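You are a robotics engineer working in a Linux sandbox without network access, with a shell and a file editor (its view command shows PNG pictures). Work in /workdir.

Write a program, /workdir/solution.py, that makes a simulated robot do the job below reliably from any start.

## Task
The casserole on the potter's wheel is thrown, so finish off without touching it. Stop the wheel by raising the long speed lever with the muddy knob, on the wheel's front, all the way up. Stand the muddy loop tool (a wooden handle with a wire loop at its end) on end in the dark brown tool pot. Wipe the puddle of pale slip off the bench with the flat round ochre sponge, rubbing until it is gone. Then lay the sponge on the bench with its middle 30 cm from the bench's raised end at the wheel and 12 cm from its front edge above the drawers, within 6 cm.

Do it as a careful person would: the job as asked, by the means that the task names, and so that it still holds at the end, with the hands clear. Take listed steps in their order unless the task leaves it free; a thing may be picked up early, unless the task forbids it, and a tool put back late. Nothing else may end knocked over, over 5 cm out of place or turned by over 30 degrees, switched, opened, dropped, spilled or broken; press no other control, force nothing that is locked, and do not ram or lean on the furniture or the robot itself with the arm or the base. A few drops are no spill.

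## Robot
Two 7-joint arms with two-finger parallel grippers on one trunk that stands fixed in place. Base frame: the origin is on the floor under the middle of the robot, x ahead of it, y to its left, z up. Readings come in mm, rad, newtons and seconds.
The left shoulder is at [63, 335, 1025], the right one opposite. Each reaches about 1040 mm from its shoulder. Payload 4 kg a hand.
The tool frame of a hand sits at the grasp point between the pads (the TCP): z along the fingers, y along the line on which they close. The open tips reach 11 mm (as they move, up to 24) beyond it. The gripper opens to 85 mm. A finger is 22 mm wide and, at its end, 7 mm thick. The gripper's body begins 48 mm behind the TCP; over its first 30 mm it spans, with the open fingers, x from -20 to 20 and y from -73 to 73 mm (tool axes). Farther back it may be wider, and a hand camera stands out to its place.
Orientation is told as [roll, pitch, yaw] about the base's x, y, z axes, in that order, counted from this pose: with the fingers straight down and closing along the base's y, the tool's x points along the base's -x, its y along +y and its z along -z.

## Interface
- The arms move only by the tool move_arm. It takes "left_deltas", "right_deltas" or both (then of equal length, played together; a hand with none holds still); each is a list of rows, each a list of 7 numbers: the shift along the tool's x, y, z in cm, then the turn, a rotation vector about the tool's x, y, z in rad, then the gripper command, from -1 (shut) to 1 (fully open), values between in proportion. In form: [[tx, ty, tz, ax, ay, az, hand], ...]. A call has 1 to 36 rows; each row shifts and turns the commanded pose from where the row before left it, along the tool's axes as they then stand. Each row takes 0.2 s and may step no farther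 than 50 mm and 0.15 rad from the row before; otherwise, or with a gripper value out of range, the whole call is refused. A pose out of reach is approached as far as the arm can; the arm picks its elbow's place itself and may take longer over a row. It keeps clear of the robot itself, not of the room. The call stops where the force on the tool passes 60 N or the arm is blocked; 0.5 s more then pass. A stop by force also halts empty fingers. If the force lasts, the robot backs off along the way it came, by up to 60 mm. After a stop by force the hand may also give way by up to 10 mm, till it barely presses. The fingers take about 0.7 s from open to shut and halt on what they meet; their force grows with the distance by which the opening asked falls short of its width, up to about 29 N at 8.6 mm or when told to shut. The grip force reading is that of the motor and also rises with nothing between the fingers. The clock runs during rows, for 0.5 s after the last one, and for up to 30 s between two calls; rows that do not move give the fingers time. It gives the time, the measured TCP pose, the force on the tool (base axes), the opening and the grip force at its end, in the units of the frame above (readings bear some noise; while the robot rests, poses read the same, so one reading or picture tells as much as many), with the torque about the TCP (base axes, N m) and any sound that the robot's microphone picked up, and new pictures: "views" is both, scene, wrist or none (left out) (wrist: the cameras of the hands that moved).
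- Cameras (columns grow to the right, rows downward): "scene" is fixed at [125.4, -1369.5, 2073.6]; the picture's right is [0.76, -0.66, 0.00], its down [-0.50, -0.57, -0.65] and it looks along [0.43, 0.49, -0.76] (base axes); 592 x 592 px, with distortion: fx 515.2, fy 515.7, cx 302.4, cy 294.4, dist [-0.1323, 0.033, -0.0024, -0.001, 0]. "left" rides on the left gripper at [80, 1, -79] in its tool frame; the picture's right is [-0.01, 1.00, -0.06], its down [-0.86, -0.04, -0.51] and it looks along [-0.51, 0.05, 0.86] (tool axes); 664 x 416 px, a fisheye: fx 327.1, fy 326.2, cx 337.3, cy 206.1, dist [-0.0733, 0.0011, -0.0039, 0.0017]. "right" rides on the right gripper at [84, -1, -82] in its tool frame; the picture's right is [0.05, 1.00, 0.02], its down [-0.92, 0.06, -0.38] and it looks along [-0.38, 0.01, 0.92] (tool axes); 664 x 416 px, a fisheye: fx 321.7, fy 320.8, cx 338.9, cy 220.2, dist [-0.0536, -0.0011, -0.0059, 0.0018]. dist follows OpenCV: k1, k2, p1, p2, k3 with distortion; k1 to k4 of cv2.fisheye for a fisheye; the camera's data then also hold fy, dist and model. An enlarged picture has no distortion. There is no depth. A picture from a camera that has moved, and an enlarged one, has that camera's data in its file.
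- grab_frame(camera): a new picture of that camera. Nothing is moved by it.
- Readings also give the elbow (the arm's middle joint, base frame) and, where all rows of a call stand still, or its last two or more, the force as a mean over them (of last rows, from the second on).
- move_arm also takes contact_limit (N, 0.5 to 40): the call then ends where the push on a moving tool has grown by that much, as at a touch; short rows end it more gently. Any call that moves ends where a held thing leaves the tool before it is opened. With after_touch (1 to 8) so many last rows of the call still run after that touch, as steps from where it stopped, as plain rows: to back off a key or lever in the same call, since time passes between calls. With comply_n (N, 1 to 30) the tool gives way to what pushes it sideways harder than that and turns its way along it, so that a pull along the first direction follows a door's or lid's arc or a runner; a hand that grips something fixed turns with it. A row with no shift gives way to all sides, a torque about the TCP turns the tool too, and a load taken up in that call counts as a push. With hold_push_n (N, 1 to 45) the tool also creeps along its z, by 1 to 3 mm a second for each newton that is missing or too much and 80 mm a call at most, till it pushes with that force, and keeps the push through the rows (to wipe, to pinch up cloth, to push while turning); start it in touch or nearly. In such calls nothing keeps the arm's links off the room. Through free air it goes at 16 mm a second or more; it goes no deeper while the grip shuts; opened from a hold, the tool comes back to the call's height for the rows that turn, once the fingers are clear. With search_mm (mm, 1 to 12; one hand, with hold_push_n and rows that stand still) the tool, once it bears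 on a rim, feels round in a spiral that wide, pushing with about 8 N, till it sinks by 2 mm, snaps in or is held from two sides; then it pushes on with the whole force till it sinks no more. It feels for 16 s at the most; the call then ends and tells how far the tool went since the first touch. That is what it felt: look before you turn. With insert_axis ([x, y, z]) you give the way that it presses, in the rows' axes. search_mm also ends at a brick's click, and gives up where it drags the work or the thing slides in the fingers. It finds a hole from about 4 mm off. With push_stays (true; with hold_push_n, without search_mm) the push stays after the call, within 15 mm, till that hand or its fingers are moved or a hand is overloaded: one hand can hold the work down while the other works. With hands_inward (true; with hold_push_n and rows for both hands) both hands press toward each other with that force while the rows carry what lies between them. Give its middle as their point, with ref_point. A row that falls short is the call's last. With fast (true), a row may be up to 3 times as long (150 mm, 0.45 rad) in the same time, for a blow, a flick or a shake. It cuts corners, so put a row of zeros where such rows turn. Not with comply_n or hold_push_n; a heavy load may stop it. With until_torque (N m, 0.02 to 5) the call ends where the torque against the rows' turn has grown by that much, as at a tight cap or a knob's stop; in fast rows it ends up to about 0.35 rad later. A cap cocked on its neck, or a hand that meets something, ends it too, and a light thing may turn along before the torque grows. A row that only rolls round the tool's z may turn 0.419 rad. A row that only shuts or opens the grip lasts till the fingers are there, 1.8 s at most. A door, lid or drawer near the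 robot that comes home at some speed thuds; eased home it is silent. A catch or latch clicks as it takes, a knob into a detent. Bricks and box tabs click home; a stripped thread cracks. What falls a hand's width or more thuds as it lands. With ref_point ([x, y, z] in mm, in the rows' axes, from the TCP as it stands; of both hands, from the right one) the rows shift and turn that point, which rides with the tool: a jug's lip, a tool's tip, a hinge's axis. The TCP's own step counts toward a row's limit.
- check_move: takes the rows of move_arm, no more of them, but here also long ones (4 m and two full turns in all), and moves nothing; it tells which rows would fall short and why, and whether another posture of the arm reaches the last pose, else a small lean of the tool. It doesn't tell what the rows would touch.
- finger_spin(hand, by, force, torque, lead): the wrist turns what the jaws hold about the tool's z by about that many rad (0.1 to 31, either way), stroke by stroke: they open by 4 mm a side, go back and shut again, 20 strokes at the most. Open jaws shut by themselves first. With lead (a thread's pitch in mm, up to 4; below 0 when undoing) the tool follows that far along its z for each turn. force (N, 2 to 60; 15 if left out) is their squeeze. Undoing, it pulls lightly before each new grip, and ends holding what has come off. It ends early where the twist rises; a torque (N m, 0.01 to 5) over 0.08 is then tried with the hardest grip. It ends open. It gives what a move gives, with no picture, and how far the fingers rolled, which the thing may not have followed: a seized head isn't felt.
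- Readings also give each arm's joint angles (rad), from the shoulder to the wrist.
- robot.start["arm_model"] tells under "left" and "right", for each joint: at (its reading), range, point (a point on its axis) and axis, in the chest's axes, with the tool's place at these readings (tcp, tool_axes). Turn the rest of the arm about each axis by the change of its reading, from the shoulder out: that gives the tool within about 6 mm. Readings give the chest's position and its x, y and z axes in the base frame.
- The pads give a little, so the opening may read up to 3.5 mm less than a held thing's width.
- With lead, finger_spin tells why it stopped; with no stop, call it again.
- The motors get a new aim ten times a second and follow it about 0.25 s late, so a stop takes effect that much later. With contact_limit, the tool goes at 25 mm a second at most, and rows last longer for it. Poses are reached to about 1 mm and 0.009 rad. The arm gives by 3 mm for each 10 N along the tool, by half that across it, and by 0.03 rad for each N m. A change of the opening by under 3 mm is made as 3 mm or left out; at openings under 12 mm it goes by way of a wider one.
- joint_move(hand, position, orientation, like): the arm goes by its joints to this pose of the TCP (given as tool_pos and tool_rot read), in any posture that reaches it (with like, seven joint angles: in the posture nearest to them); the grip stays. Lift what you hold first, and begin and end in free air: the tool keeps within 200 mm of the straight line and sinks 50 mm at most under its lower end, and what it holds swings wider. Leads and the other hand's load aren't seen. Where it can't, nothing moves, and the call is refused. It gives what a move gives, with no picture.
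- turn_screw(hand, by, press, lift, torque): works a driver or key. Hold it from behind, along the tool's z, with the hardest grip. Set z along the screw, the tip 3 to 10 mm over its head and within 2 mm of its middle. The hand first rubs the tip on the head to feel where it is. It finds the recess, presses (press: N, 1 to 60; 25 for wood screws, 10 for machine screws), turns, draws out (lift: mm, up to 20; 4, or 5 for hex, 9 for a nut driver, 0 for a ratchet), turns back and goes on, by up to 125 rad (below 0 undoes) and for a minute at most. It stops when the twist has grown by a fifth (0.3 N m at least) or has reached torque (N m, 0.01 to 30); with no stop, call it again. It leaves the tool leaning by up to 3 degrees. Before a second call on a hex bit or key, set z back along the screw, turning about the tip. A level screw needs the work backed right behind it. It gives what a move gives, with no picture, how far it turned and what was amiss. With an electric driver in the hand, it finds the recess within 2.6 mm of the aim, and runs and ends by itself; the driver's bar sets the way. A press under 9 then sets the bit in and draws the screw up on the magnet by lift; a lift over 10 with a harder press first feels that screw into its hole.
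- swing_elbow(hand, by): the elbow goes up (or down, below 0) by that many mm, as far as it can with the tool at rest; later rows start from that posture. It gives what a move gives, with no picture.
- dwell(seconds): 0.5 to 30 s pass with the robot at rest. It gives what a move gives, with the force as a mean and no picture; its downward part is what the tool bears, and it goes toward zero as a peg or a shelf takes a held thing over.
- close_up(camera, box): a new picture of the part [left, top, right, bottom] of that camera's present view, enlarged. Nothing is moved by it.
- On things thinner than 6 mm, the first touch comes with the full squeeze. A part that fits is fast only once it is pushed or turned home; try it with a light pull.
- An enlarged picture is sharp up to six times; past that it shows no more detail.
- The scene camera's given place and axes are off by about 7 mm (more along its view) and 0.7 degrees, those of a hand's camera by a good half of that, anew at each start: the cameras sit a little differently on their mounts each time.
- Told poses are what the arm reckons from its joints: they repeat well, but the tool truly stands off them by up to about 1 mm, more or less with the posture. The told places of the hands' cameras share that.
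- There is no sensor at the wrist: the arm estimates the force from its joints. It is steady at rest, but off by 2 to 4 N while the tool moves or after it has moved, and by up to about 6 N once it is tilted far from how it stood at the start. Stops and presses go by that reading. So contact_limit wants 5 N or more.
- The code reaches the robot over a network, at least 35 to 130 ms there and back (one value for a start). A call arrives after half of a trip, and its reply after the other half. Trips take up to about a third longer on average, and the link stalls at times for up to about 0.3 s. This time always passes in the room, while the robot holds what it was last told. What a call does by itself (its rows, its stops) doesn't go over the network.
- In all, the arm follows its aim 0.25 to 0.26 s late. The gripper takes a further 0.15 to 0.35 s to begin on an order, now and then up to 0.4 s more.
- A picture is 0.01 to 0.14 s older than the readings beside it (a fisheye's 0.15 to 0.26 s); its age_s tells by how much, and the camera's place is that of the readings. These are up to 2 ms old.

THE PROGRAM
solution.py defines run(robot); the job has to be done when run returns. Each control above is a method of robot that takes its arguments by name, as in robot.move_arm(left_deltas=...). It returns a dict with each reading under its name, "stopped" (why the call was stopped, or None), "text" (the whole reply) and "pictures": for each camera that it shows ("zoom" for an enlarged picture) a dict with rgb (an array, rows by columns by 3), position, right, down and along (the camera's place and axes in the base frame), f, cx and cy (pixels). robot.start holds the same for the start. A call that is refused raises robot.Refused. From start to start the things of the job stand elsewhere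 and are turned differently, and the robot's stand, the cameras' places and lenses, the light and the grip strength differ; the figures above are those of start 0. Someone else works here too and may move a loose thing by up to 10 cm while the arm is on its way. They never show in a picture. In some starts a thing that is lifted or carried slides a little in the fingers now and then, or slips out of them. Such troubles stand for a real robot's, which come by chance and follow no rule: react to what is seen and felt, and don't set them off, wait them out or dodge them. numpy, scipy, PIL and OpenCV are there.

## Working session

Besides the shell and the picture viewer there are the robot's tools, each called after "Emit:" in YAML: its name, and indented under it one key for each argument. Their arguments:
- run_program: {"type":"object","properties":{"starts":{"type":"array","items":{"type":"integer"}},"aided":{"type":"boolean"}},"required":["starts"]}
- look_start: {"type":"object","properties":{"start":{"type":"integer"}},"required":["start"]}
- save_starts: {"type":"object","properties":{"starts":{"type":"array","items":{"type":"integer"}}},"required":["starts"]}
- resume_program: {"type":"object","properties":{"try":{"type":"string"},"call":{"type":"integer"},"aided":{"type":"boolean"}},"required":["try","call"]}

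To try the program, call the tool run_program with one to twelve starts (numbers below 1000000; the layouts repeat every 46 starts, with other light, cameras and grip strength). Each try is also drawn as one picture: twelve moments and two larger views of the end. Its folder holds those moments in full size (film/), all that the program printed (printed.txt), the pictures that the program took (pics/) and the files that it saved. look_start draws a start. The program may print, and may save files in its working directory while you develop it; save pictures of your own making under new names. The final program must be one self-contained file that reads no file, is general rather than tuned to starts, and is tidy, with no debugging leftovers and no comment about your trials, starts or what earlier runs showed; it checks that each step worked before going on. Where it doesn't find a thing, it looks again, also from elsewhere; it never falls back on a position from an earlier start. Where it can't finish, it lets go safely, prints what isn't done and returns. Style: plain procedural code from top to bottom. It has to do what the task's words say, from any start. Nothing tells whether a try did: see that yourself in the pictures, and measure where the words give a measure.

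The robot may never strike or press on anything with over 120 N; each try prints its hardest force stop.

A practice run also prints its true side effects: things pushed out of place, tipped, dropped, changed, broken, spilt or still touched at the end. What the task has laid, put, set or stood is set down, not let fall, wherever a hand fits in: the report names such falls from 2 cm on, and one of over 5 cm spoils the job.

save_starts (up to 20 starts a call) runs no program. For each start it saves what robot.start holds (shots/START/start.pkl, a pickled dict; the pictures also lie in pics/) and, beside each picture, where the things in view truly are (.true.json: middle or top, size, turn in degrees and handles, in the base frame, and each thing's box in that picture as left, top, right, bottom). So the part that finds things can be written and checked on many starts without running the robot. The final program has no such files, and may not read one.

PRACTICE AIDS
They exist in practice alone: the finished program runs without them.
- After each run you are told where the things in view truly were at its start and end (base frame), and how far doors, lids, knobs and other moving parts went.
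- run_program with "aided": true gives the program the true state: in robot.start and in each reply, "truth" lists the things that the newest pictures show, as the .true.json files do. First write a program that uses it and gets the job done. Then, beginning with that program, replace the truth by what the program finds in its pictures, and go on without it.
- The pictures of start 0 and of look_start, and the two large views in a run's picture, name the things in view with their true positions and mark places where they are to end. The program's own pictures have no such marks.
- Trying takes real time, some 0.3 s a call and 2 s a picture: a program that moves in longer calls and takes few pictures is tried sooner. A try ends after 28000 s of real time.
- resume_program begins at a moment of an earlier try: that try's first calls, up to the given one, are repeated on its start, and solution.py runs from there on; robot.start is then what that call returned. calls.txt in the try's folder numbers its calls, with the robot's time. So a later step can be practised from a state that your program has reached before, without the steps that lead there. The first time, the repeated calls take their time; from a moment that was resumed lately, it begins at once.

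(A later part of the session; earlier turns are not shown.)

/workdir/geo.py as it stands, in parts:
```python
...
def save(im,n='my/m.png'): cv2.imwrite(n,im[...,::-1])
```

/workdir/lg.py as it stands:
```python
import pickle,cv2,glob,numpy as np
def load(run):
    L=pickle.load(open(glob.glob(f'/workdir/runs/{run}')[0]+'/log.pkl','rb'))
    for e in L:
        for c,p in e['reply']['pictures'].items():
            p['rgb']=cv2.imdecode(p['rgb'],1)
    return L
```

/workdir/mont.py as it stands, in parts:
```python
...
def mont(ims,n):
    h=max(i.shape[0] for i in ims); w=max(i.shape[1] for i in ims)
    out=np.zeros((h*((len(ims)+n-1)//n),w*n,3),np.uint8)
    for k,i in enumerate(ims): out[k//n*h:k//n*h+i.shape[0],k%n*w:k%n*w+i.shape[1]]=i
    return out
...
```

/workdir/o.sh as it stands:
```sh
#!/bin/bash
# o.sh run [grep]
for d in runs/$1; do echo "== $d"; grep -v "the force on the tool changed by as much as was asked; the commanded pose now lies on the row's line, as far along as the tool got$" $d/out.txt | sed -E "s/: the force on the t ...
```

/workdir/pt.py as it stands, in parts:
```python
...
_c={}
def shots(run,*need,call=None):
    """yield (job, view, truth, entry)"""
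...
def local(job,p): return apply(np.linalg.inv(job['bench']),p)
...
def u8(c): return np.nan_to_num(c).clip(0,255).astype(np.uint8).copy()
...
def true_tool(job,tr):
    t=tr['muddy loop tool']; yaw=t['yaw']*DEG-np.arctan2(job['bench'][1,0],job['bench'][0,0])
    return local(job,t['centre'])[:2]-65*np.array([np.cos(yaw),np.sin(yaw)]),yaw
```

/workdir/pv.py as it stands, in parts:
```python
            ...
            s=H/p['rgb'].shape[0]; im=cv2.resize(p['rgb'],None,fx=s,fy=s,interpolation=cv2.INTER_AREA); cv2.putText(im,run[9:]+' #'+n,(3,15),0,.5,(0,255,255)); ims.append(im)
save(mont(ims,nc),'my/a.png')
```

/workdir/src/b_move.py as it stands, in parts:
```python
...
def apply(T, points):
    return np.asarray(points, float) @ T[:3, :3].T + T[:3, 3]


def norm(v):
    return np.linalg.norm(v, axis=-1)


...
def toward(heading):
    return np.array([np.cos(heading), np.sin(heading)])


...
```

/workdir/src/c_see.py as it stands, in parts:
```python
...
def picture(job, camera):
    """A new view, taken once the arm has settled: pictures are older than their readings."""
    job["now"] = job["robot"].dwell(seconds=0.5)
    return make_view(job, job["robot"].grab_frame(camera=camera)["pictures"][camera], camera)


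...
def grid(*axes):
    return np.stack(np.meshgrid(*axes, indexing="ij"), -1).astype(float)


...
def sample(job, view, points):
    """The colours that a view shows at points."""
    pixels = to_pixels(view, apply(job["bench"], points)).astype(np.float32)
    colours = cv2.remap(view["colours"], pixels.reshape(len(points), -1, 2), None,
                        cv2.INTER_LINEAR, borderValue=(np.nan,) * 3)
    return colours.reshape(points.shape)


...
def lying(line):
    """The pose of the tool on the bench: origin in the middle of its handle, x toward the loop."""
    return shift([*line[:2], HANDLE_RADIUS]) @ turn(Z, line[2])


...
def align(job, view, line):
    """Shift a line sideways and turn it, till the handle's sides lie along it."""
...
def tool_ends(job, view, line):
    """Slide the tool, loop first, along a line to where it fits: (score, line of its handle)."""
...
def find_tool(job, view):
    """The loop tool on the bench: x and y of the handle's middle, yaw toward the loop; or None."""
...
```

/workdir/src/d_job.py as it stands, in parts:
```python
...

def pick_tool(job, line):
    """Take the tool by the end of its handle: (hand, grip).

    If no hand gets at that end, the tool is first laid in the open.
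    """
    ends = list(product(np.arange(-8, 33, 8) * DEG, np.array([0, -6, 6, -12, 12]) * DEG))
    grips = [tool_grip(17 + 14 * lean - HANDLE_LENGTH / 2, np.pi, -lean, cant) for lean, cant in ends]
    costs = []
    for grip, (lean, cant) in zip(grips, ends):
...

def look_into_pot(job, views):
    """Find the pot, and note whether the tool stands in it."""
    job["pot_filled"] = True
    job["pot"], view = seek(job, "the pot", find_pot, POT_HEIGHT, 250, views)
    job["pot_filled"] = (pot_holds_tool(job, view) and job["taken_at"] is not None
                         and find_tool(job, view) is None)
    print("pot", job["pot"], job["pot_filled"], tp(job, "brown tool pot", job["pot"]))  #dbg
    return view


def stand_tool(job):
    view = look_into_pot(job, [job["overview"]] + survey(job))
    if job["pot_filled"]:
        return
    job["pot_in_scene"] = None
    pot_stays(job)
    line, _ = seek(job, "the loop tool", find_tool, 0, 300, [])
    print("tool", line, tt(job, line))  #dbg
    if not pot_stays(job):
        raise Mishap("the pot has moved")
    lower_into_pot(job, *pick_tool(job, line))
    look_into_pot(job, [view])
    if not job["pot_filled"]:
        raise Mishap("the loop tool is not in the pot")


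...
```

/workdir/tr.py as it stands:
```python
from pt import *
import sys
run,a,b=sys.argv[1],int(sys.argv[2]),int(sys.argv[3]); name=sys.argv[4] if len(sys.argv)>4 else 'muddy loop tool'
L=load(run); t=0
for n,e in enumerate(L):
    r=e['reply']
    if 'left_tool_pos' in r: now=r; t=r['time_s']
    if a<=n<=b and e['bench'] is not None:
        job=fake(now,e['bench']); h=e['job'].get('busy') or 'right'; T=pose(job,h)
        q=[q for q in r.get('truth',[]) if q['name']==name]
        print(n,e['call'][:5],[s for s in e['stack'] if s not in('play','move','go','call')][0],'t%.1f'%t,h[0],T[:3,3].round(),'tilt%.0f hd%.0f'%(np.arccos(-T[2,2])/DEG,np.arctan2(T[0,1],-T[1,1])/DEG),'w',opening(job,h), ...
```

Emit:
run_program:
  starts: [64,6,25,28,16,21,26,20,31,19]
  aided: true

```text
start 64: the program ran to its end; ended at 220 s after 113 calls; force stops 0; side effects: none; picture: runs/016_start64/film.png
truly, at the start (base frame, mm): wheel speed lever middle [864.0, 231.0, 534.0], turned to 20.0 degrees (shut 0.0, open 30.0); muddy loop tool middle [747.0, -287.0, 714.0], turned -83.0 degrees; brown tool pot middle [880.0, -344.0, 764.0], turned 179.0 degrees; muddy round sponge middle [960.0, -28.0, 718.0]; pottery bench top [1039.0, -621.0, 707.0], turned -85.0 degrees
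truly, at the end (base frame, mm): wheel speed lever middle [865.0, 226.0, 548.0], turned to 0.0 degrees (shut 0.0, open 30.0); muddy loop tool middle [892.0, -330.0, 777.0], turned -114.0 degrees; brown tool pot middle [880.0, -344.0, 764.0], turned 179.0 degrees; muddy round sponge middle [767.0, -265.0, 718.0]; pottery bench top [1039.0, -621.0, 707.0], turned -85.0 degrees
truly, parts that move: wheel speed lever turns from 0 (shut) to 30 (open) degrees: 20 at the start, -0 to 20 on the way, 0 at the end; wheel head turns from 0 (shut) to 360 (open) degrees: 21253.7 at the start, 21253.7 to 28811.5 on the way, 28811.5 at the end; wheel power switch turns from 0 (shut) to 24 (open) degrees: 24 at the start, 24 to 24 on the way, 24 at the end; wheel reverse switch turns from 0 (shut) to 24 (open) degrees: -0 at the start, -0 to -0 on the way, -0 at the end; calliper leg turns from 0 (shut) to 70 (open) degrees: 0 at the start, 0 to 0 on the way, 0 at the end; top bench drawer slides from 0 (shut) to 360 (open) mm: 0 at the start, 0 to 0 on the way, 0 at the end; banding wheel top turns from 0 (shut) to 360 (open) degrees: -0 at the start, -0 to -0 on the way, -0 at the end; middle bench drawer slides from 0 (shut) to 360 (open) mm: 0 at the start, 0 to 0 on the way, 0 at the end
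Done.

start 6: the program ran to its end; ended at 229 s after 116 calls; force stops 0; side effects: none; picture: runs/016_start6/film.png
truly, at the start (base frame, mm): wheel speed lever middle [514.0, 228.0, 549.0], turned to 20.0 degrees (shut 0.0, open 30.0); muddy loop tool middle [350.0, -255.0, 730.0], turned -50.0 degrees; brown tool pot middle [537.0, -312.0, 780.0], turned 81.0 degrees; muddy round sponge middle [608.0, -32.0, 734.0]; pottery bench top [683.0, -625.0, 722.0], turned -85.0 degrees; wet clay dab middle [569.0, 35.0, 735.0]; middle-sized clay ball middle [673.0, -254.0, 753.0]; pointed wooden rib middle [674.0, -90.0, 725.0], turned -85.0 degrees; small clay lump middle [727.0, -65.0, 736.0]; plaster block middle [743.0, -145.0, 739.0], turned -75.0 degrees
truly, at the end (base frame, mm): wheel speed lever middle [514.0, 222.0, 563.0], turned to 0.0 degrees (shut 0.0, open 30.0); muddy loop tool middle [539.0, -295.0, 792.0], turned -99.0 degrees; brown tool pot middle [537.0, -312.0, 780.0], turned 81.0 degrees; muddy round sponge middle [422.0, -263.0, 734.0]; pottery bench top [683.0, -625.0, 722.0], turned -85.0 degrees
truly, parts that move: wheel speed lever turns from 0 (shut) to 30 (open) degrees: 20 at the start, -0 to 20 on the way, 0 at the end; wheel head turns from 0 (shut) to 360 (open) degrees: 22101 at the start, 22101 to 28875.4 on the way, 28875.4 at the end; wheel power switch turns from 0 (shut) to 24 (open) degrees: 24 at the start, 24 to 24 on the way, 24 at the end; wheel reverse switch turns from 0 (shut) to 24 (open) degrees: -0 at the start, -0 to -0 on the way, -0 at the end; calliper leg turns from 0 (shut) to 70 (open) degrees: 0 at the start, 0 to 0 on the way, 0 at the end; top bench drawer slides from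 0 (shut) to 360 (open) mm: 0 at the start, 0 to 0 on the way, 0 at the end; middle bench drawer slides from 0 (shut) to 360 (open) mm: 0 at the start, 0 to 0 on the way, 0 at the end; banding wheel top turns from 0 (shut) to 360 (open) degrees: -0 at the start, -0 to -0 on the way, -0 at the end
Done.

start 25: the program ran to its end; ended at 220 s after 112 calls; force stops 0; side effects: none; picture: runs/016_start25/film.png
truly, at the start (base frame, mm): wheel speed lever middle [570.0, 160.0, 538.0], turned to 20.0 degrees (shut 0.0, open 30.0); muddy loop tool middle [406.0, -362.0, 719.0], turned -106.0 degrees; brown tool pot middle [560.0, -400.0, 769.0], turned -38.0 degrees; muddy round sponge middle [647.0, -105.0, 723.0]; pottery bench top [682.0, -702.0, 711.0], turned -89.0 degrees; wet clay dab middle [612.0, -35.0, 724.0]; middle-sized clay ball middle [696.0, -331.0, 742.0]
truly, at the end (base frame, mm): wheel speed lever middle [570.0, 155.0, 552.0], turned to 0.0 degrees (shut 0.0, open 30.0); muddy loop tool middle [569.0, -417.0, 781.0], turned 127.0 degrees; brown tool pot middle [560.0, -400.0, 769.0], turned -38.0 degrees; muddy round sponge middle [446.0, -329.0, 723.0]; pottery bench top [682.0, -702.0, 711.0], turned -89.0 degrees
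truly, parts that move: wheel speed lever turns from 0 (shut) to 30 (open) degrees: 20 at the start, -0 to 20 on the way, 0 at the end; wheel head turns from 0 (shut) to 360 (open) degrees: 23550.4 at the start, 23550.4 to 30164.9 on the way, 30164.9 at the end; wheel power switch turns from 0 (shut) to 24 (open) degrees: 24 at the start, 24 to 24 on the way, 24 at the end; wheel reverse switch turns from 0 (shut) to 24 (open) degrees: -0 at the start, -0 to -0 on the way, -0 at the end; calliper leg turns from 0 (shut) to 70 (open) degrees: 0 at the start, 0 to 0 on the way, 0 at the end; top bench drawer slides from 0 (shut) to 360 (open) mm: 0 at the start, 0 to 0 on the way, 0 at the end; banding wheel top turns from 0 (shut) to 360 (open) degrees: -0 at the start, -0 to -0 on the way, -0 at the end; middle bench drawer slides from 0 (shut) to 360 (open) mm: 0 at the start, 0 to 0 on the way, 0 at the end
Done.

start 28: the program ran to its end; ended at 210 s after 113 calls; force stops 0; side effects: none; picture: runs/016_start28/film.png
truly, at the start (base frame, mm): wheel speed lever middle [568.0, 169.0, 549.0], turned to 20.0 degrees (shut 0.0, open 30.0); muddy loop tool middle [406.0, -349.0, 729.0], turned -133.0 degrees; brown tool pot middle [617.0, -401.0, 779.0], turned 53.0 degrees; muddy round sponge middle [654.0, -93.0, 733.0]; pottery bench top [711.0, -689.0, 721.0], turned -87.0 degrees
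truly, at the end (base frame, mm): wheel speed lever middle [569.0, 164.0, 562.0], turned to 0.0 degrees (shut 0.0, open 30.0); muddy loop tool middle [632.0, -411.0, 790.0], turned 143.0 degrees; brown tool pot middle [617.0, -401.0, 779.0], turned 53.0 degrees; muddy round sponge middle [461.0, -324.0, 733.0]; pottery bench top [711.0, -689.0, 721.0], turned -87.0 degrees
truly, parts that move: wheel speed lever turns from 0 (shut) to 30 (open) degrees: 20 at the start, -0 to 20 on the way, 0 at the end; wheel head turns from 0 (shut) to 360 (open) degrees: 22807.1 at the start, 22807.1 to 29849.3 on the way, 29849.3 at the end; wheel power switch turns from 0 (shut) to 24 (open) degrees: 24 at the start, 24 to 24 on the way, 24 at the end; wheel reverse switch turns from 0 (shut) to 24 (open) degrees: -0 at the start, -0 to -0 on the way, -0 at the end; calliper leg turns from 0 (shut) to 70 (open) degrees: 0 at the start, 0 to 0 on the way, 0 at the end; top bench drawer slides from 0 (shut) to 360 (open) mm: 0 at the start, 0 to 0 on the way, 0 at the end; middle bench drawer slides from 0 (shut) to 360 (open) mm: 0 at the start, 0 to 0 on the way, 0 at the end; banding wheel top turns from 0 (shut) to 360 (open) degrees: -0 at the start, -0 to -0 on the way, -0 at the end
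Done.

start 16: the program ran to its end; ended at 229 s after 110 calls; force stops 0; side effects: none; picture: runs/016_start16/film.png
truly, at the start (base frame, mm): wheel speed lever middle [787.0, -356.0, 548.0], turned to 20.0 degrees (shut 0.0, open 30.0); muddy loop tool middle [347.0, -550.0, 728.0], turned 140.0 degrees; brown tool pot middle [383.0, -712.0, 778.0], turned 26.0 degrees; muddy round sponge middle [649.0, -595.0, 732.0]; pottery bench top [243.0, -1035.0, 720.0], turned -135.0 degrees
truly, at the end (base frame, mm): wheel speed lever middle [783.0, -360.0, 561.0], turned to 0.0 degrees (shut 0.0, open 30.0); muddy loop tool middle [392.0, -699.0, 789.0], turned -124.0 degrees; brown tool pot middle [383.0, -712.0, 778.0], turned 26.0 degrees; muddy round sponge middle [351.0, -603.0, 732.0]; pottery bench top [243.0, -1035.0, 720.0], turned -135.0 degrees
truly, parts that move: wheel speed lever turns from 0 (shut) to 30 (open) degrees: 20 at the start, 0 to 20 on the way, 0 at the end; wheel head turns from 0 (shut) to 360 (open) degrees: 31821.2 at the start, 31821.2 to 39334.6 on the way, 39334.6 at the end; wheel power switch turns from 0 (shut) to 24 (open) degrees: 24 at the start, 24 to 24 on the way, 24 at the end; wheel reverse switch turns from 0 (shut) to 24 (open) degrees: -0 at the start, -0 to -0 on the way, -0 at the end; calliper leg turns from 0 (shut) to 70 (open) degrees: 0 at the start, 0 to 0 on the way, 0 at the end; top bench drawer slides from 0 (shut) to 360 (open) mm: 0 at the start, 0 to 0 on the way, 0 at the end; banding wheel top turns from 0 (shut) to 360 (open) degrees: -0 at the start, -0 to -0 on the way, -0 at the end; middle bench drawer slides from 0 (shut) to 360 (open) mm: 0 at the start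, 0 to 0 on the way, 0 at the end
Done.

start 21: the program ran to its end; ended at 223 s after 113 calls; force stops 0; side effects: none; picture: runs/016_start21/film.png
truly, at the start (base frame, mm): wheel speed lever middle [611.0, 138.0, 545.0], turned to 20.0 degrees (shut 0.0, open 30.0); muddy loop tool middle [493.0, -323.0, 725.0], turned 0.0 degrees; brown tool pot middle [607.0, -469.0, 775.0], turned 4.0 degrees; muddy round sponge middle [699.0, -124.0, 729.0]; pottery bench top [758.0, -719.0, 718.0], turned -86.0 degrees; middle-sized clay ball middle [757.0, -348.0, 749.0]
truly, at the end (base frame, mm): wheel speed lever middle [612.0, 133.0, 559.0], turned to 0.0 degrees (shut 0.0, open 30.0); muddy loop tool middle [606.0, -454.0, 786.0], turned -90.0 degrees; brown tool pot middle [607.0, -469.0, 775.0], turned 4.0 degrees; muddy round sponge middle [504.0, -353.0, 729.0]; pottery bench top [758.0, -719.0, 718.0], turned -86.0 degrees
truly, parts that move: wheel speed lever turns from 0 (shut) to 30 (open) degrees: 20 at the start, -0 to 20 on the way, 0 at the end; wheel head turns from 0 (shut) to 360 (open) degrees: 25972.8 at the start, 25972.8 to 32487 on the way, 32487 at the end; wheel power switch turns from 0 (shut) to 24 (open) degrees: 24 at the start, 24 to 24 on the way, 24 at the end; wheel reverse switch turns from 0 (shut) to 24 (open) degrees: -0 at the start, -0 to -0 on the way, -0 at the end; calliper leg turns from 0 (shut) to 70 (open) degrees: 0 at the start, 0 to 0 on the way, 0 at the end; top bench drawer slides from 0 (shut) to 360 (open) mm: 0 at the start, 0 to 0 on the way, 0 at the end; middle bench drawer slides from 0 (shut) to 360 (open) mm: 0 at the start, 0 to 0 on the way, 0 at the end; banding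 wheel top turns from 0 (shut) to 360 (open) degrees: -0 at the start, -0 to -0 on the way, -0 at the end
Done.

start 26: the program ran to its end; ended at 296 s after 168 calls; force stops 0; side effects: none; picture: runs/016_start26/film.png
truly, at the start (base frame, mm): wheel speed lever middle [796.0, -417.0, 549.0], turned to 20.0 degrees (shut 0.0, open 30.0); muddy loop tool middle [333.0, -628.0, 729.0], turned -75.0 degrees; brown tool pot middle [443.0, -780.0, 779.0], turned 68.0 degrees; muddy round sponge middle [665.0, -660.0, 733.0]; pottery bench top [271.0, -1111.0, 722.0], turned -133.0 degrees
truly, at the end (base frame, mm): wheel speed lever middle [792.0, -421.0, 563.0], turned to 0.0 degrees (shut 0.0, open 30.0); muddy loop tool middle [459.0, -780.0, 791.0], turned -171.0 degrees; brown tool pot middle [443.0, -780.0, 779.0], turned 68.0 degrees; muddy round sponge middle [363.0, -679.0, 733.0]; pottery bench top [271.0, -1111.0, 722.0], turned -133.0 degrees
truly, parts that move: wheel speed lever turns from 0 (shut) to 30 (open) degrees: 20 at the start, 0 to 20 on the way, 0 at the end; wheel head turns from 0 (shut) to 360 (open) degrees: 31241.6 at the start, 31241.6 to 38340.9 on the way, 38340.9 at the end; wheel power switch turns from 0 (shut) to 24 (open) degrees: 24 at the start, 24 to 24 on the way, 24 at the end; wheel reverse switch turns from 0 (shut) to 24 (open) degrees: -0 at the start, -0 to -0 on the way, -0 at the end; calliper leg turns from 0 (shut) to 70 (open) degrees: 0 at the start, 0 to 0 on the way, 0 at the end; top bench drawer slides from 0 (shut) to 360 (open) mm: 0 at the start, 0 to 0 on the way, 0 at the end; banding wheel top turns from 0 (shut) to 360 (open) degrees: -0 at the start, -0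 to -0 on the way, -0 at the end; middle bench drawer slides from 0 (shut) to 360 (open) mm: 0 at the start, 0 to 0 on the way, 0 at the end
The attempt failed: stopped in row 4 (right hand): the held thing left the tool; the commanded pose is now the measured one
The attempt failed: stopped in row 2 (right hand): the held thing left the tool; the commanded pose is now the measured one
Done.

start 20: the program ran to its end; ended at 268 s after 134 calls; force stops 0; side effects: none; picture: runs/016_start20/film.png
truly, at the start (base frame, mm): wheel speed lever middle [660.0, 97.0, 534.0], turned to 20.0 degrees (shut 0.0, open 30.0); muddy loop tool middle [520.0, -400.0, 714.0], turned 18.0 degrees; brown tool pot middle [617.0, -527.0, 765.0], turned -119.0 degrees; muddy round sponge middle [729.0, -171.0, 719.0]; pottery bench top [747.0, -769.0, 707.0], turned -90.0 degrees
truly, at the end (base frame, mm): wheel speed lever middle [660.0, 91.0, 548.0], turned to 0.0 degrees (shut 0.0, open 30.0); muddy loop tool middle [616.0, -510.0, 776.0], turned -91.0 degrees; brown tool pot middle [617.0, -527.0, 765.0], turned -119.0 degrees; muddy round sponge middle [518.0, -384.0, 718.0]; pottery bench top [747.0, -769.0, 707.0], turned -90.0 degrees
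truly, parts that move: wheel speed lever turns from 0 (shut) to 30 (open) degrees: 20 at the start, -0 to 20 on the way, 0 at the end; wheel head turns from 0 (shut) to 360 (open) degrees: 32831.6 at the start, 32831.6 to 39616.6 on the way, 39616.6 at the end; wheel power switch turns from 0 (shut) to 24 (open) degrees: 24 at the start, 24 to 24 on the way, 24 at the end; wheel reverse switch turns from 0 (shut) to 24 (open) degrees: -0 at the start, -0 to -0 on the way, -0 at the end; calliper leg turns from 0 (shut) to 70 (open) degrees: 0 at the start, 0 to 0 on the way, 0 at the end; top bench drawer slides from 0 (shut) to 360 (open) mm: 0 at the start, 0 to 0 on the way, 0 at the end; middle bench drawer slides from 0 (shut) to 360 (open) mm: 0 at the start, 0 to 0 on the way, 0 at the end; banding wheel top turns from 0 (shut) to 360 (open) degrees: -0 at the start, -0 to -0 on the way, -0 at the end
The attempt failed: the loop tool has moved
Done.

start 31: the program ran to its end; ended at 312 s after 175 calls; force stops 0; side effects: none; picture: runs/016_start31/film.png
truly, at the start (base frame, mm): wheel speed lever middle [519.0, 264.0, 552.0], turned to 20.0 degrees (shut 0.0, open 30.0); muddy loop tool middle [680.0, -207.0, 732.0], turned 70.0 degrees; brown tool pot middle [859.0, -230.0, 782.0], turned -155.0 degrees; muddy round sponge middle [748.0, 110.0, 736.0]; pottery bench top [1158.0, -326.0, 725.0], turned -49.0 degrees; wet clay dab middle [677.0, 141.0, 738.0]; wet clay casserole middle [637.0, 453.0, 773.0]; dry clay crumb middle [575.0, 302.0, 652.0], turned -29.0 degrees; dry clay crumb middle [555.0, 324.0, 647.0], turned -49.0 degrees
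truly, at the end (base frame, mm): wheel speed lever middle [523.0, 260.0, 566.0], turned to 0.0 degrees (shut 0.0, open 30.0); muddy loop tool middle [866.0, -217.0, 793.0], turned -126.0 degrees; brown tool pot middle [859.0, -230.0, 782.0], turned -155.0 degrees; muddy round sponge middle [721.0, -176.0, 736.0]; pottery bench top [1158.0, -326.0, 725.0], turned -49.0 degrees
truly, parts that move: wheel speed lever turns from 0 (shut) to 30 (open) degrees: 20 at the start, -0 to 20 on the way, 0 at the end; wheel head turns from 0 (shut) to 360 (open) degrees: 28506.8 at the start, 28506.8 to 35059.9 on the way, 35059.9 at the end; wheel power switch turns from 0 (shut) to 24 (open) degrees: 24 at the start, 24 to 24 on the way, 24 at the end; wheel reverse switch turns from 0 (shut) to 24 (open) degrees: -0 at the start, -0 to -0 on the way, -0 at the end; calliper leg turns from 0 (shut) to 70 (open) degrees: 0 at the start, 0 to 0 on the way, 0 at the end; top bench drawer slides from 0 (shut) to 360 (open) mm: 0 at the start, 0 to 0 on the way, 0 at the end; middle bench drawer slides from 0 (shut) to 360 (open) mm: 0 at the start, 0 to 0 on the way, 0 at the end; banding wheel top turns from 0 (shut) to 360 (open) degrees: -0 at the start, -0 to -0 on the way, -0 at the end
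The attempt failed: the loop tool is not in the pot
The attempt failed: the loop tool was not found
The attempt failed: the loop tool was not found
Done.

start 19: the program ran to its end; ended at 226 s after 112 calls; force stops 0; side effects: none; picture: runs/016_start19/film.png
truly, at the start (base frame, mm): wheel speed lever middle [763.0, 262.0, 534.0], turned to 20.0 degrees (shut 0.0, open 30.0); muddy loop tool middle [608.0, -212.0, 714.0], turned 17.0 degrees; brown tool pot middle [682.0, -333.0, 764.0], turned -89.0 degrees; muddy round sponge middle [827.0, -6.0, 718.0]; pottery bench top [836.0, -605.0, 707.0], turned -91.0 degrees
truly, at the end (base frame, mm): wheel speed lever middle [762.0, 256.0, 548.0], turned to -0.0 degrees (shut 0.0, open 30.0); muddy loop tool middle [697.0, -322.0, 777.0], turned -143.0 degrees; brown tool pot middle [682.0, -333.0, 764.0], turned -89.0 degrees; muddy round sponge middle [612.0, -218.0, 718.0]; pottery bench top [836.0, -605.0, 707.0], turned -91.0 degrees
truly, parts that move: wheel speed lever turns from 0 (shut) to 30 (open) degrees: 20 at the start, -0 to 20 on the way, -0 at the end; wheel head turns from 0 (shut) to 360 (open) degrees: 22249.6 at the start, 22249.6 to 28849.3 on the way, 28849.3 at the end; wheel power switch turns from 0 (shut) to 24 (open) degrees: 24 at the start, 24 to 24 on the way, 24 at the end; wheel reverse switch turns from 0 (shut) to 24 (open) degrees: -0 at the start, -0 to -0 on the way, -0 at the end; calliper leg turns from 0 (shut) to 70 (open) degrees: 0 at the start, 0 to 0 on the way, 0 at the end; top bench drawer slides from 0 (shut) to 360 (open) mm: 0 at the start, 0 to 0 on the way, 0 at the end; middle bench drawer slides from 0 (shut) to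 360 (open) mm: 0 at the start, 0 to 0 on the way, 0 at the end; banding wheel top turns from 0 (shut) to 360 (open) degrees: -0 at the start, -0 to -0 on the way, -0 at the end
Done.
```

```bash
cd /workdir && for d in runs/01[256]*; do echo -n "${d#runs/0}: $(grep -h 'ochre' $d/out.txt | awk '{printf "%s ", $NF}')| "; done; echo; for d in runs/016*; do echo "${d#runs/016_start} $(grep -h 'touch' $d/out.txt | sed -E 's/.*got (-?[0-9]+\.[0-9]).*/\1/' | tr '\n' ' ') $(grep -h 'bench felt' $d/out.txt | tr -s ' ' | cut -c12-) $(grep -h 'slip left' $d/out.txt | awk '{printf "%s/%s ", $3,$5}') $(grep -h 'lever after' $d/out.txt | cut -c14-19)"; done; ./o.sh 016_start20 "stays|^tool " 100; python - <<'E'
from pt import *
ims=[]
for run in [r[5:] for r in sorted(glob.glob('runs/01[56]*'))]:
    S=list(shots(run,'look_into_pot',call='grab_frame'))
    for job,view,tr,e in (S[1:] if run=='016_start31' else S[-1:]):
        pot=local(job,tr['brown tool pot']['centre'])[:2]
        c=u8(sample(job,view,[*pot,115]+grid(np.arange(-60,60,.7),np.arange(-60,60,.7),[0])[:,:,0]))
        cv2.putText(c,f"{run[9:]} #{e['n']}",(3,15),0,.5,(0,0,255)); ims.append(c)
save(mont(ims,7),'my/a.png')
E
```

```text
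12_start0: 0 76 | 12_start17: 13 0 5 66 | 12_start18: 0 97 | 12_start2: 3 89 | 12_start24: 0 66 | 12_start4: 3 0 75 | 15_start1: 0 71 | 15_start10: 0 113 | 15_start11: 0 0 93 | 15_start15: 0 97 | 15_start22: 2 90 | 15_start27: 0 92 | 15_start29: 0 75 | 15_start64: 21 18 20 24 30 15 21 6 | 16_start16: 0 109 | 16_start19: 0 80 | 16_start20: 0 0 104 | 16_start21: 0 95 | 16_start25: 0 58 | 16_start26: 0 0 0 96 | 16_start28: 0 58 | 16_start31: 0 64 82 77 75 | 16_start6: 0 88 | 16_start64: 0 79 | 
16 5.3 5.1  1.0 ERR [ 0.4 1.7 0.2 -0.3] 0/0 0/0   33.07
19 -8.1 -8.1  1.0 ERR [ 1.1 2.3 -0.1 -0. ] 0/0 0/0   31.74
20 -7.7 -7.9  1.0 ERR [-0.9 2.9 0.2 -0.2] 0/0 0/0   31.92
21 2.8 2.7  1.0 ERR [-0.9 0.6 -0.2 0.1] 0/0 0/0   32.36
25 -3.7 -3.8  1.0 ERR [ 0.2 -0.5 0.2 0.2] 0/0 0/0   31.12
26 6.7 6.6  1.0 ERR [-0.1 -1.6 -0.3 0.2] 0/0 0/0   30.58
28 6.2 6.0  1.0 ERR [1.3 1.2 0.1 0. ] 0/0 0/0   32.09
31 10.4 9.8  1.0 ERR [-0.2 -2. 0.2 -0.3] 0/0 0/0   32.18
6 7.3 7.1  1.0 ERR [-2.3 0.1 0.2 0.3] 0/0 0/0   31.56
64 -7.2 -7.2  1.0 ERR [-3. -1.7 0.7 0.3] 0/0 0/0   32.00
== runs/016_start20
tool [98.6 -323.8 0.3] ERR [1.2 0.2 -0.7] -1.1
tool grip right 15 [16. 0.]
 stays [-53 81 84 76 78 76] ERR [1.2 0.2 -0.7] -1.1
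 stays not [66 85 50 0 -53 -32] ERR [-59.5 5.4 -0.7] -2.1
tool [42.2 -337.6 0.3] ERR [-1.8 0.2 -0.7] -0.0
tool grip right 10 [8. 0.]
 stays [0 77 81 81 80 76] ERR [-1.8 0.2 -0.7] -0.0
 stays [0 85 87 83 84 79] ERR [-1.8 0.2 -0.7] -0.0
 stays [0 78 88 85 81 81] ERR [-1.8 0.2 -0.7] -0.0
```

View /workdir/my/a.png

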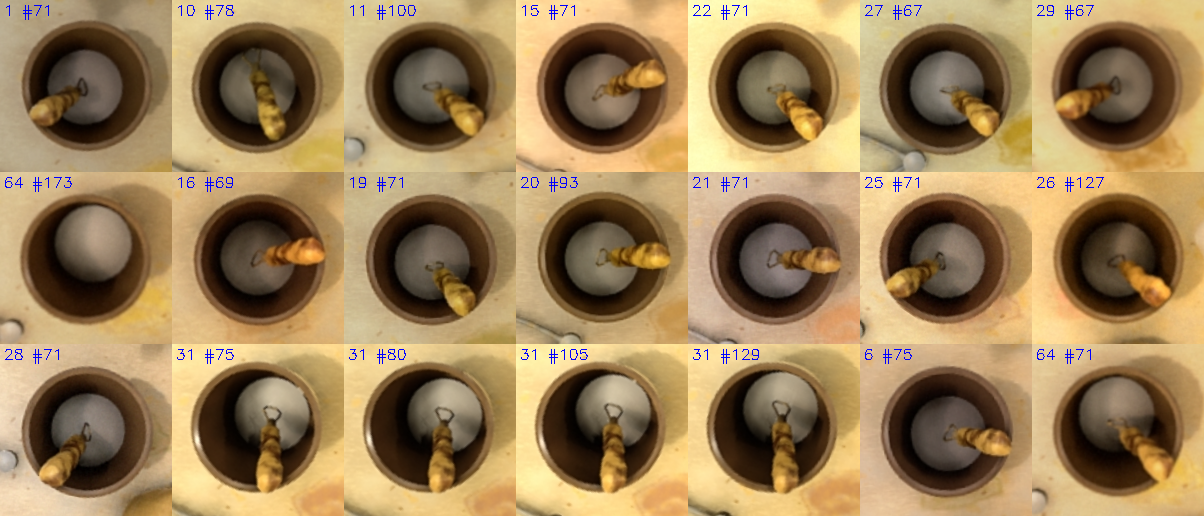

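```bash
cd /workdir && python - <<'E'
from pt import *
import pt
pt.close_up=lambda job,view,p,r:view
for run in [r[5:] for r in sorted(glob.glob('runs/01[256]*'))]:
    S=list(shots(run,'look_into_pot',call='grab_frame'))
    job,view,tr,e=S[1] if run=='016_start31' else S[-1]
    L=pt._c[run]; last=[q for x in L for q in x['reply'].get('truth',[]) if q['name']=='muddy loop tool'][-1]
    pot=local(job,tr['brown tool pot']['centre'])[:2]; job['dbg']=''
    f=find_tool(job,view)
    o=[l for l in open(f'runs/{run}/out.txt') if l.startswith(('in pot','  lowered'))]
    print(run[1:],'tilt',tr['muddy loop tool']['tilt'],last['tilt'],(local(job,last['centre'])-[*pot,0]).round(),None if f is None else f[:2]-pot,job['dbg'],'|',o[-1][9:15] if o else '',o[-1][-8:-1] if o else '')
print(last)
E
python tr.py 015_start10 68 78
```

```text
12_start0 tilt 73 73 [15.  6. 69.] None  |  0.532 tilt 84
12_start17 tilt 73 73 [  9. -14.  70.] None 30 0/-4 |  1.724 tilt 82
12_start18 tilt 77 77 [15. 10. 69.] None  |  -0.54 tilt 84
12_start2 tilt 71 71 [11. 11. 70.] None  |  0.183 tilt 77
12_start24 tilt 73 73 [ 11. -13.  69.] None  |  -0.21 tilt 79
12_start4 tilt 74 74 [ 10. -12.  70.] None  |  -0.22 tilt 85
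15_start1 tilt 74 74 [  8. -15.  69.] None  |  -0.49 tilt 84
15_start10 tilt 57 57 [-2.  2. 62.] [-4.   1.7] 34 65/54 |  0.388 tilt 77
15_start11 tilt 76 76 [10. 13. 69.] None  |  -0.12 tilt 84
15_start15 tilt 76 76 [-5. 13. 69.] None  |  0.365 tilt 77
15_start22 tilt 75 75 [13. 12. 69.] None  |  -0.30 tilt 85
15_start27 tilt 77 77 [11. 14. 69.] None  |  -0.02 tilt 84
15_start29 tilt 72 72 [  6. -15.  69.] None 28 -29/-30 |  -1.30 tilt 77
15_start64 tilt 1 1 [-135.   11.    7.] [-135.5   34. ] 52 110/75 |  
16_start16 tilt 74 74 [-3. 16. 69.] None  |  0.703 tilt 84
16_start19 tilt 76 76 [15. 11. 70.] None  |  1.626 tilt 85
16_start20 tilt 72 72 [-1. 17. 69.] None  |  -0.43 tilt 79
16_start21 tilt 70 70 [-0. 15. 68.] None  |  0.609 tilt 77
16_start25 tilt 76 76 [  9. -17.  70.] None  |  0.144 tilt 88
16_start26 tilt 108 108 [12. 11. 69.] None  |  -0.30 tilt 94
16_start28 tilt 76 76 [ 14. -11.  69.] [138.  167.1] 26 69/59 |  0.065 tilt 84
16_start31 tilt 73 73 [14.  5. 68.] None 30 31/27 |  -0.17 tilt 84
16_start6 tilt 72 72 [ 4. 17. 70.] None  |  -0.36 tilt 83
16_start64 tilt 81 81 [13. 13. 70.] None 27 51/45 |  -0.43 tilt 88
{'name': 'muddy loop tool', 'centre': [892.0, -330.0, 777.0], 'size': [132.0, 23.0, 16.0], 'yaw': -114.0, 'tilt': 81, 'foot_top_z': [710.0, 844.0]}
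68 dwell still_held t104.5 r [ 208. -418.  274.] tilt60 hd15 w 15.2 39.0 F [1.2, -0.2, 0.5] [ 215. -416.  221.] 77 
69 move_ lower_into_pot t109.7 r [ 209. -417.  159.] tilt60 hd15 w 15.2 38.5 F [1.3, 0.9, 0.7] [ 215. -416.  107.] 77 
70 close close_up t109.7 r [ 209. -417.  159.] tilt60 hd15 w 15.2 38.5 F [1.3, 0.9, 0.7] [ 215. -416.  107.] 77 
71 dwell still_held t111.1 r [ 209. -417.  159.] tilt60 hd15 w 15.2 38.5 F [1.3, 0.9, 0.6] [ 215. -416.  107.] 77 
72 move_ lower_into_pot t113.1 r [ 207. -418.  125.] tilt60 hd15 w 15.2 38.9 F [2.3, 0.2, 0.6] [ 213. -416.   72.] 77 
73 move_ set_fingers t114.5 r [ 207. -417.  125.] tilt60 hd15 w 30.0 0.1 F [2.1, 0.0, 1.0] [ 206. -415.   62.] 57 
74 move_ lower_into_pot t116.1 r [ 170. -427.  148.] tilt60 hd15 w 30.0 0.1 F [2.9, 0.2, -0.5] [ 206. -415.   62.] 57 
75 move_ lower_into_pot t117.8 r [ 170. -427.  237.] tilt60 hd15 w 85.2 0.1 F [1.0, -1.1, 1.3] [ 206. -415.   62.] 57 
76 move_ approach t120.5 r [ 156. -403.  263.] tilt16 hd-15 w 85.2 0.1 F [0.8, 0.5, -1.8] [ 206. -415.   62.] 57 
77 dwell picture t121.6 r [ 156. -403.  263.] tilt16 hd-15 w 85.2 0.0 F [1.0, 1.8, -0.9] [ 206. -415.   62.] 57 
78 grab_ picture t121.6 r [ 156. -403.  263.] tilt16 hd-15 w 85.2 0.0 F [1.0, 1.8, -0.9] [ 206. -415.   62.] 57 
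```

```bash
cd /workdir && python - <<'E'
from pt import *
for run in [r[5:] for r in sorted(glob.glob('runs/01[0256]*'))]:
    L=load(run)
    ks=[n for n,e in enumerate(L) if 'set_fingers' in e['stack'] and ('lower_into_pot' in e['stack'] or ('stand_tool' in e['stack'] and 'pick_tool' not in e['stack']))]
    if not ks: continue
    k=ks[-1]; out=[]
    for n in (k-1,k,k+2):
        e=L[n]; T={q['name']:q for q in e['reply']['truth']}
        if 'muddy loop tool' not in T: continue
        t,p=T['muddy loop tool'],T['brown tool pot']; d=np.array(t['centre'])-p['centre']
        out.append('r%.0f z%.0f t%d'%(norm(d[:2]),d[2]+57.5,t['tilt']))
    print(run[1:].replace('start',''),*out,sep=' | ',end='   ;  ')
E
```

```text
12_0 | r3 z72 t84 | r16 z68 t73 | r16 z68 t73   ;  12_17 | r7 z72 t82 | r16 z70 t73 | r16 z70 t73   ;  12_18 | r5 z74 t84 | r18 z68 t77 | r18 z68 t77   ;  12_2 | r6 z76 t77 | r16 z70 t71 | r16 z70 t71   ;  12_24 | r7 z76 t79 | r17 z70 t73 | r17 z70 t73   ;  12_4 | r4 z74 t85 | r16 z70 t74 | r16 z70 t74   ;  15_1 | r6 z76 t84 | r17 z70 t74 | r17 z70 t74   ;  15_10 | r5 z72 t77 | r3 z62 t57 | r3 z62 t57   ;  15_11 | r4 z72 t84 | r17 z70 t76 | r17 z70 t76   ;  15_15 | r6 z72 t77 | r14 z68 t76 | r14 z68 t76   ;  15_22 | r5 z74 t85 | r18 z70 t75 | r18 z70 t75   ;  15_27 | r6 z76 t84 | r18 z70 t77 | r18 z70 t77   ;  15_29 | r8 z72 t77 | r16 z70 t72 | r16 z70 t72   ;  16_16 | r3 z72 t84 | r16 z68 t74 | r16 z68 t74   ;  16_19 | r6 z72 t85 | r19 z70 t76 | r19 z70 t76   ;  16_20 | r8 z72 t79 | r17 z68 t72 | r17 z68 t72   ;  16_21 | r5 z74 t77 | r15 z68 t70 | r15 z68 t70   ;  16_25 | r7 z74 t88 | r19 z70 t76 | r19 z70 t76   ;  16_26 | r2 z78 t94 | r16 z70 t108 | r16 z70 t108   ;  16_28 | r4 z76 t84 | r18 z68 t76 | r18 z68 t76   ;  16_31 | r2 z72 t84 | r15 z68 t73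 | r15 z68 t73   ;  16_6 | r4 z76 t83 | r17 z70 t72 | r17 z70 t72   ;  16_64 | r7 z76 t88 | r18 z70 t81 | r18 z70 t81   ;  
```

```bash
cd /workdir && grep -h "seek the loop tool" runs/01[1256]*/out.txt | awk '{print ($0 ~ /None/ ? "N" : "Y") $(NF-1) ":" $NF}' | sort | tr '\n' ' '; echo; ./o.sh 016_start31 "seek|pot \[|fail" 120 | sed -n 4,22p; cat t5.py | head -30
```

```text
N0.5],:dtype=float32)) N0.5],:dtype=float32)) N0.5],:dtype=float32)) N0.5],:dtype=float32)) N0.5],:dtype=float32)) N0.5],:dtype=float32)) N0.5],:dtype=float32)) N0.5],:dtype=float32)) N0.5],:dtype=float32)) N0.5],:dtype=float32)) N0.5],:dtype=float32)) N0.5],:dtype=float32)) N0.5],:dtype=float32)) N0.5],:dtype=float32)) N0.5],:dtype=float32)) N0.5],:dtype=float32)) N25:2/-11 N25:2/-11 N25:2/-11 N25:2/-11 N25:2/-11 N25:39/33 N25:39/33 N25:39/33 N25:39/33 N28:59/45 N28:59/45 N28:59/45 N28:59/45 N29:61/51 N29:61/51 N29:61/51 N29:61/51 N30:-26/-43 N30:-26/-43 N34:55/42 N34:55/42 N34:55/42 N34:55/42 N34:55/42 N50:126/120 N50:126/120 N59:96/90 N59:96/90 N[17:53] N[17:53] N[19:52] N[19:52] N[19:52] N[19:52] N[19:52] N[19:52] Y29:61/51 Y32:77/67 Y33:87/74 Y34:75/66 Y42:137/76 Y42:158/104 Y43:103/68 Y43:107/74 Y44:159/102 Y45:114/63 Y45:172/124 Y46:159/109 Y47:156/112 Y48:140/96 Y49:130/81 Y49:145/116 Y49:170/122 Y50:124/115 Y50:141/94 Y51:146/95 Y51:146/97 Y51:147/95 Y51:147/95 Y51:147/97 Y51:148/101 Y51:157/103 Y51:164/112 Y52:138/94 Y52:146/96 Y52:149/102 Y52:152/105 Y52:153/113 Y52:157/100 Y53:124/80 Y53:131/86 Y53:144/129 Y53:145/99 Y53:155/106 Y53:161/112 Y53:165/109 Y53:169/124 Y54:135/93 Y54:139/93 Y54:142/96 Y54:153/101 Y54:157/114 Y55:133/87 Y55:135/92 Y55:144/98 Y55:156/107 Y55:161/112 Y55:168/113 Y55:168/120 Y55:171/111 Y55:173/125 Y55:173/125 Y56:133/91 Y56:161/122 Y56:165/117 Y56:175/123 Y57:157/110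 Y57:165/112 Y58:174/131 Y59:171/111 Y60:161/118 Y60:162/101 Y61:147/103 Y62:173/119 Y63:176/122 Y64:164/122 
 scene pot [168.9 -395.7] [46 56]
 seek the loop tool [130 -280 0] right [45.8 -287.6 0. ] 44 159/102
 seek the loop tool [45.8 -287.6 0. ] right [46. -288.1 0. ] 42 158/104
 scene pot [168.9 -396. ] [37 49]
in pot [0. 180. 30.] 210 0.55 HELD [2.2 -0.6 -1.1] tilt 84
 scene pot [168.9 -395.7] [44 52]
 seek the pot [184.9 -409.3 115. ] right [185.2 -407.7 115. ] [0 59]
pot [185.2 -407.7] False ERR [-4.9 0.4]
The attempt failed: the loop tool is not in the pot
 seek the pot [187.8 -409. 115. ] right [187.9 -406. 115. ] [0 60]
pot [187.9 -406. ] False ERR [-2.2 2.1]
 seek the loop tool [130 -280 0] right None [17 53]
 seek the loop tool [250 -160 0] right None [17 53]
 seek the loop tool [220 -420 0] right None 25 39/33
 seek the loop tool [90 -130 0] right None 25 39/33
 seek the loop tool [110 -300 0] right None 25 39/33
 seek the loop tool [120 -520 0] right None 25 39/33
The attempt failed: the loop tool was not found
 seek the pot [187.8 -409. 115. ] right [185.5 -408.7 115. ] [0 59]
from pt import *
import pt,sys
rng=np.random.default_rng(0)
for run in R8:
  V=[a for a in shots(run,'stand_tool') if a[3]['call'] in ('grab_frame','close_up')]
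  pt.close_up=lambda job,view,*a:V[1][1]
  job,view,tr,e=V[0]; line=find_tool(job,view); 
  def er(line,tr):
    if line is None: return None
    butt,yaw=true_tool(job,tr); d=apply(turn(Z,-yaw),[*(line[:2]-butt),0]); return '%.1f,%.1f,%.1f'%(d[0]-40.5,d[1],((line[2]-yaw)/DEG+180)%360-180)
  out=[job['dbg'],er(line,tr)]; b0=true_tool(job,tr)[0]
  for job,view,tr,e in V[2:4]:
    l=tool_stays(job,view,line); out+=['| moved %.0f'%norm(true_tool(job,tr)[0]-b0),job['dbg'],l]
  f=[]
  for d in (-40,-30,-22,-15,15,22,30,40): f+=[d]*int(tool_stays(job,view,line+d*lying(line)[:3,0]))
  out+=['false',f,'| pot']
  for job,view,tr,e in shots(run,'look_at',call='grab_frame'):
    job['pot']=find_pot(job,view)
    if job['pot'] is not None: pot_holds_tool(job,view); out.append('%s%.3f'%('in' if local(job,tr['muddy loop tool']['centre'])[2]>30 else 'no',job['dbg']))
  print(run[9:],*out,'tilt',tr['muddy loop tool']['tilt'])
for run in R10:
  out=[]
  for job,view,tr,e in list(shots(run,'!locate_bench',call='grab_frame')):
    s=find_sponge(job,view); out.append('%s%s z%.0f'%('~' if s is None else '',(job['dbg'][0][:2]-local(job,tr['muddy round sponge']['centre'])[:2]).round().astype(int),pose(job,view['camera'])[2,3]))
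    job['pot']=find_pot(job,view)
    if job['pot'] is not None: pot_holds_tool(job,view); out.append('no%.3f'%job['dbg'])
  print(run[9:],*out)
```

```bash
cd /workdir && grep -E "124/115|126/120|96/90|144/129|145/116|103/68|107/74" runs/01[1256]*/out.txt | tr -s ' ' | cut -c6-130; python - <<'E'
from pt import *
import pt
ims=[]
for run in [r[5:] for r in sorted(glob.glob('runs/01[1256]*'))]:
    for job,view,tr,e in shots(run,'find_tool','seek',call='close_up'):
        if local(job,tr['muddy loop tool']['centre'])[2]>20 or local(job,tr['muddy loop tool']['centre'])[2]<-20: continue
        butt,yaw=true_tool(job,tr); line=np.array([*(butt+40.5*toward(yaw)),yaw]); line=align(job,view,line)
        a,b=tool_ends(job,view,line)[0],tool_ends(job,view,line+np.pi*Z)[0]
        if a-b<36 and run!='015_start64':
            c=u8(sample(job,view,apply(lying(line),grid(np.arange(-35,35,.5),np.arange(-110,130,.5),[0])[:,:,0][...,[1,0,2]])))
            cv2.putText(c,f"{run} #{e['n']} {a:.0f}/{b:.0f}",(3,15),0,.5,(0,0,255)); ims.append(c)
save(mont(ims,3),'my/a.png')
E
```

```text
011_start17/out.txt: seek the loop tool [ 130 -280 0] right [ 39.5 -338.3 0. ] 43 107/74
012_start17/out.txt: seek the loop tool [ 130 -280 0] right [ 38. -337.3 0. ] 43 103/68
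012_start17/out.txt: seek the loop tool [ 130 -280 0] right None 59 96/90
012_start17/out.txt: seek the loop tool [ 250 -160 0] right None 59 96/90
015_start10/out.txt: seek the loop tool [ 130 -280 0] right None 50 126/120
015_start10/out.txt: seek the loop tool [ 250 -160 0] right None 50 126/120
015_start10/out.txt: seek the loop tool [ 220 -420 0] right [ 55.4 -409.1 0. ] 50 124/115
015_start10/out.txt: seek the loop tool [ 55.4 -409.1 0. ] right [ 55.7 -409. 0. ] 53 144/129
015_start15/out.txt: seek the loop tool [ 130 -280 0] right [ 58.4 -339.6 0. ] 49 145/116
```

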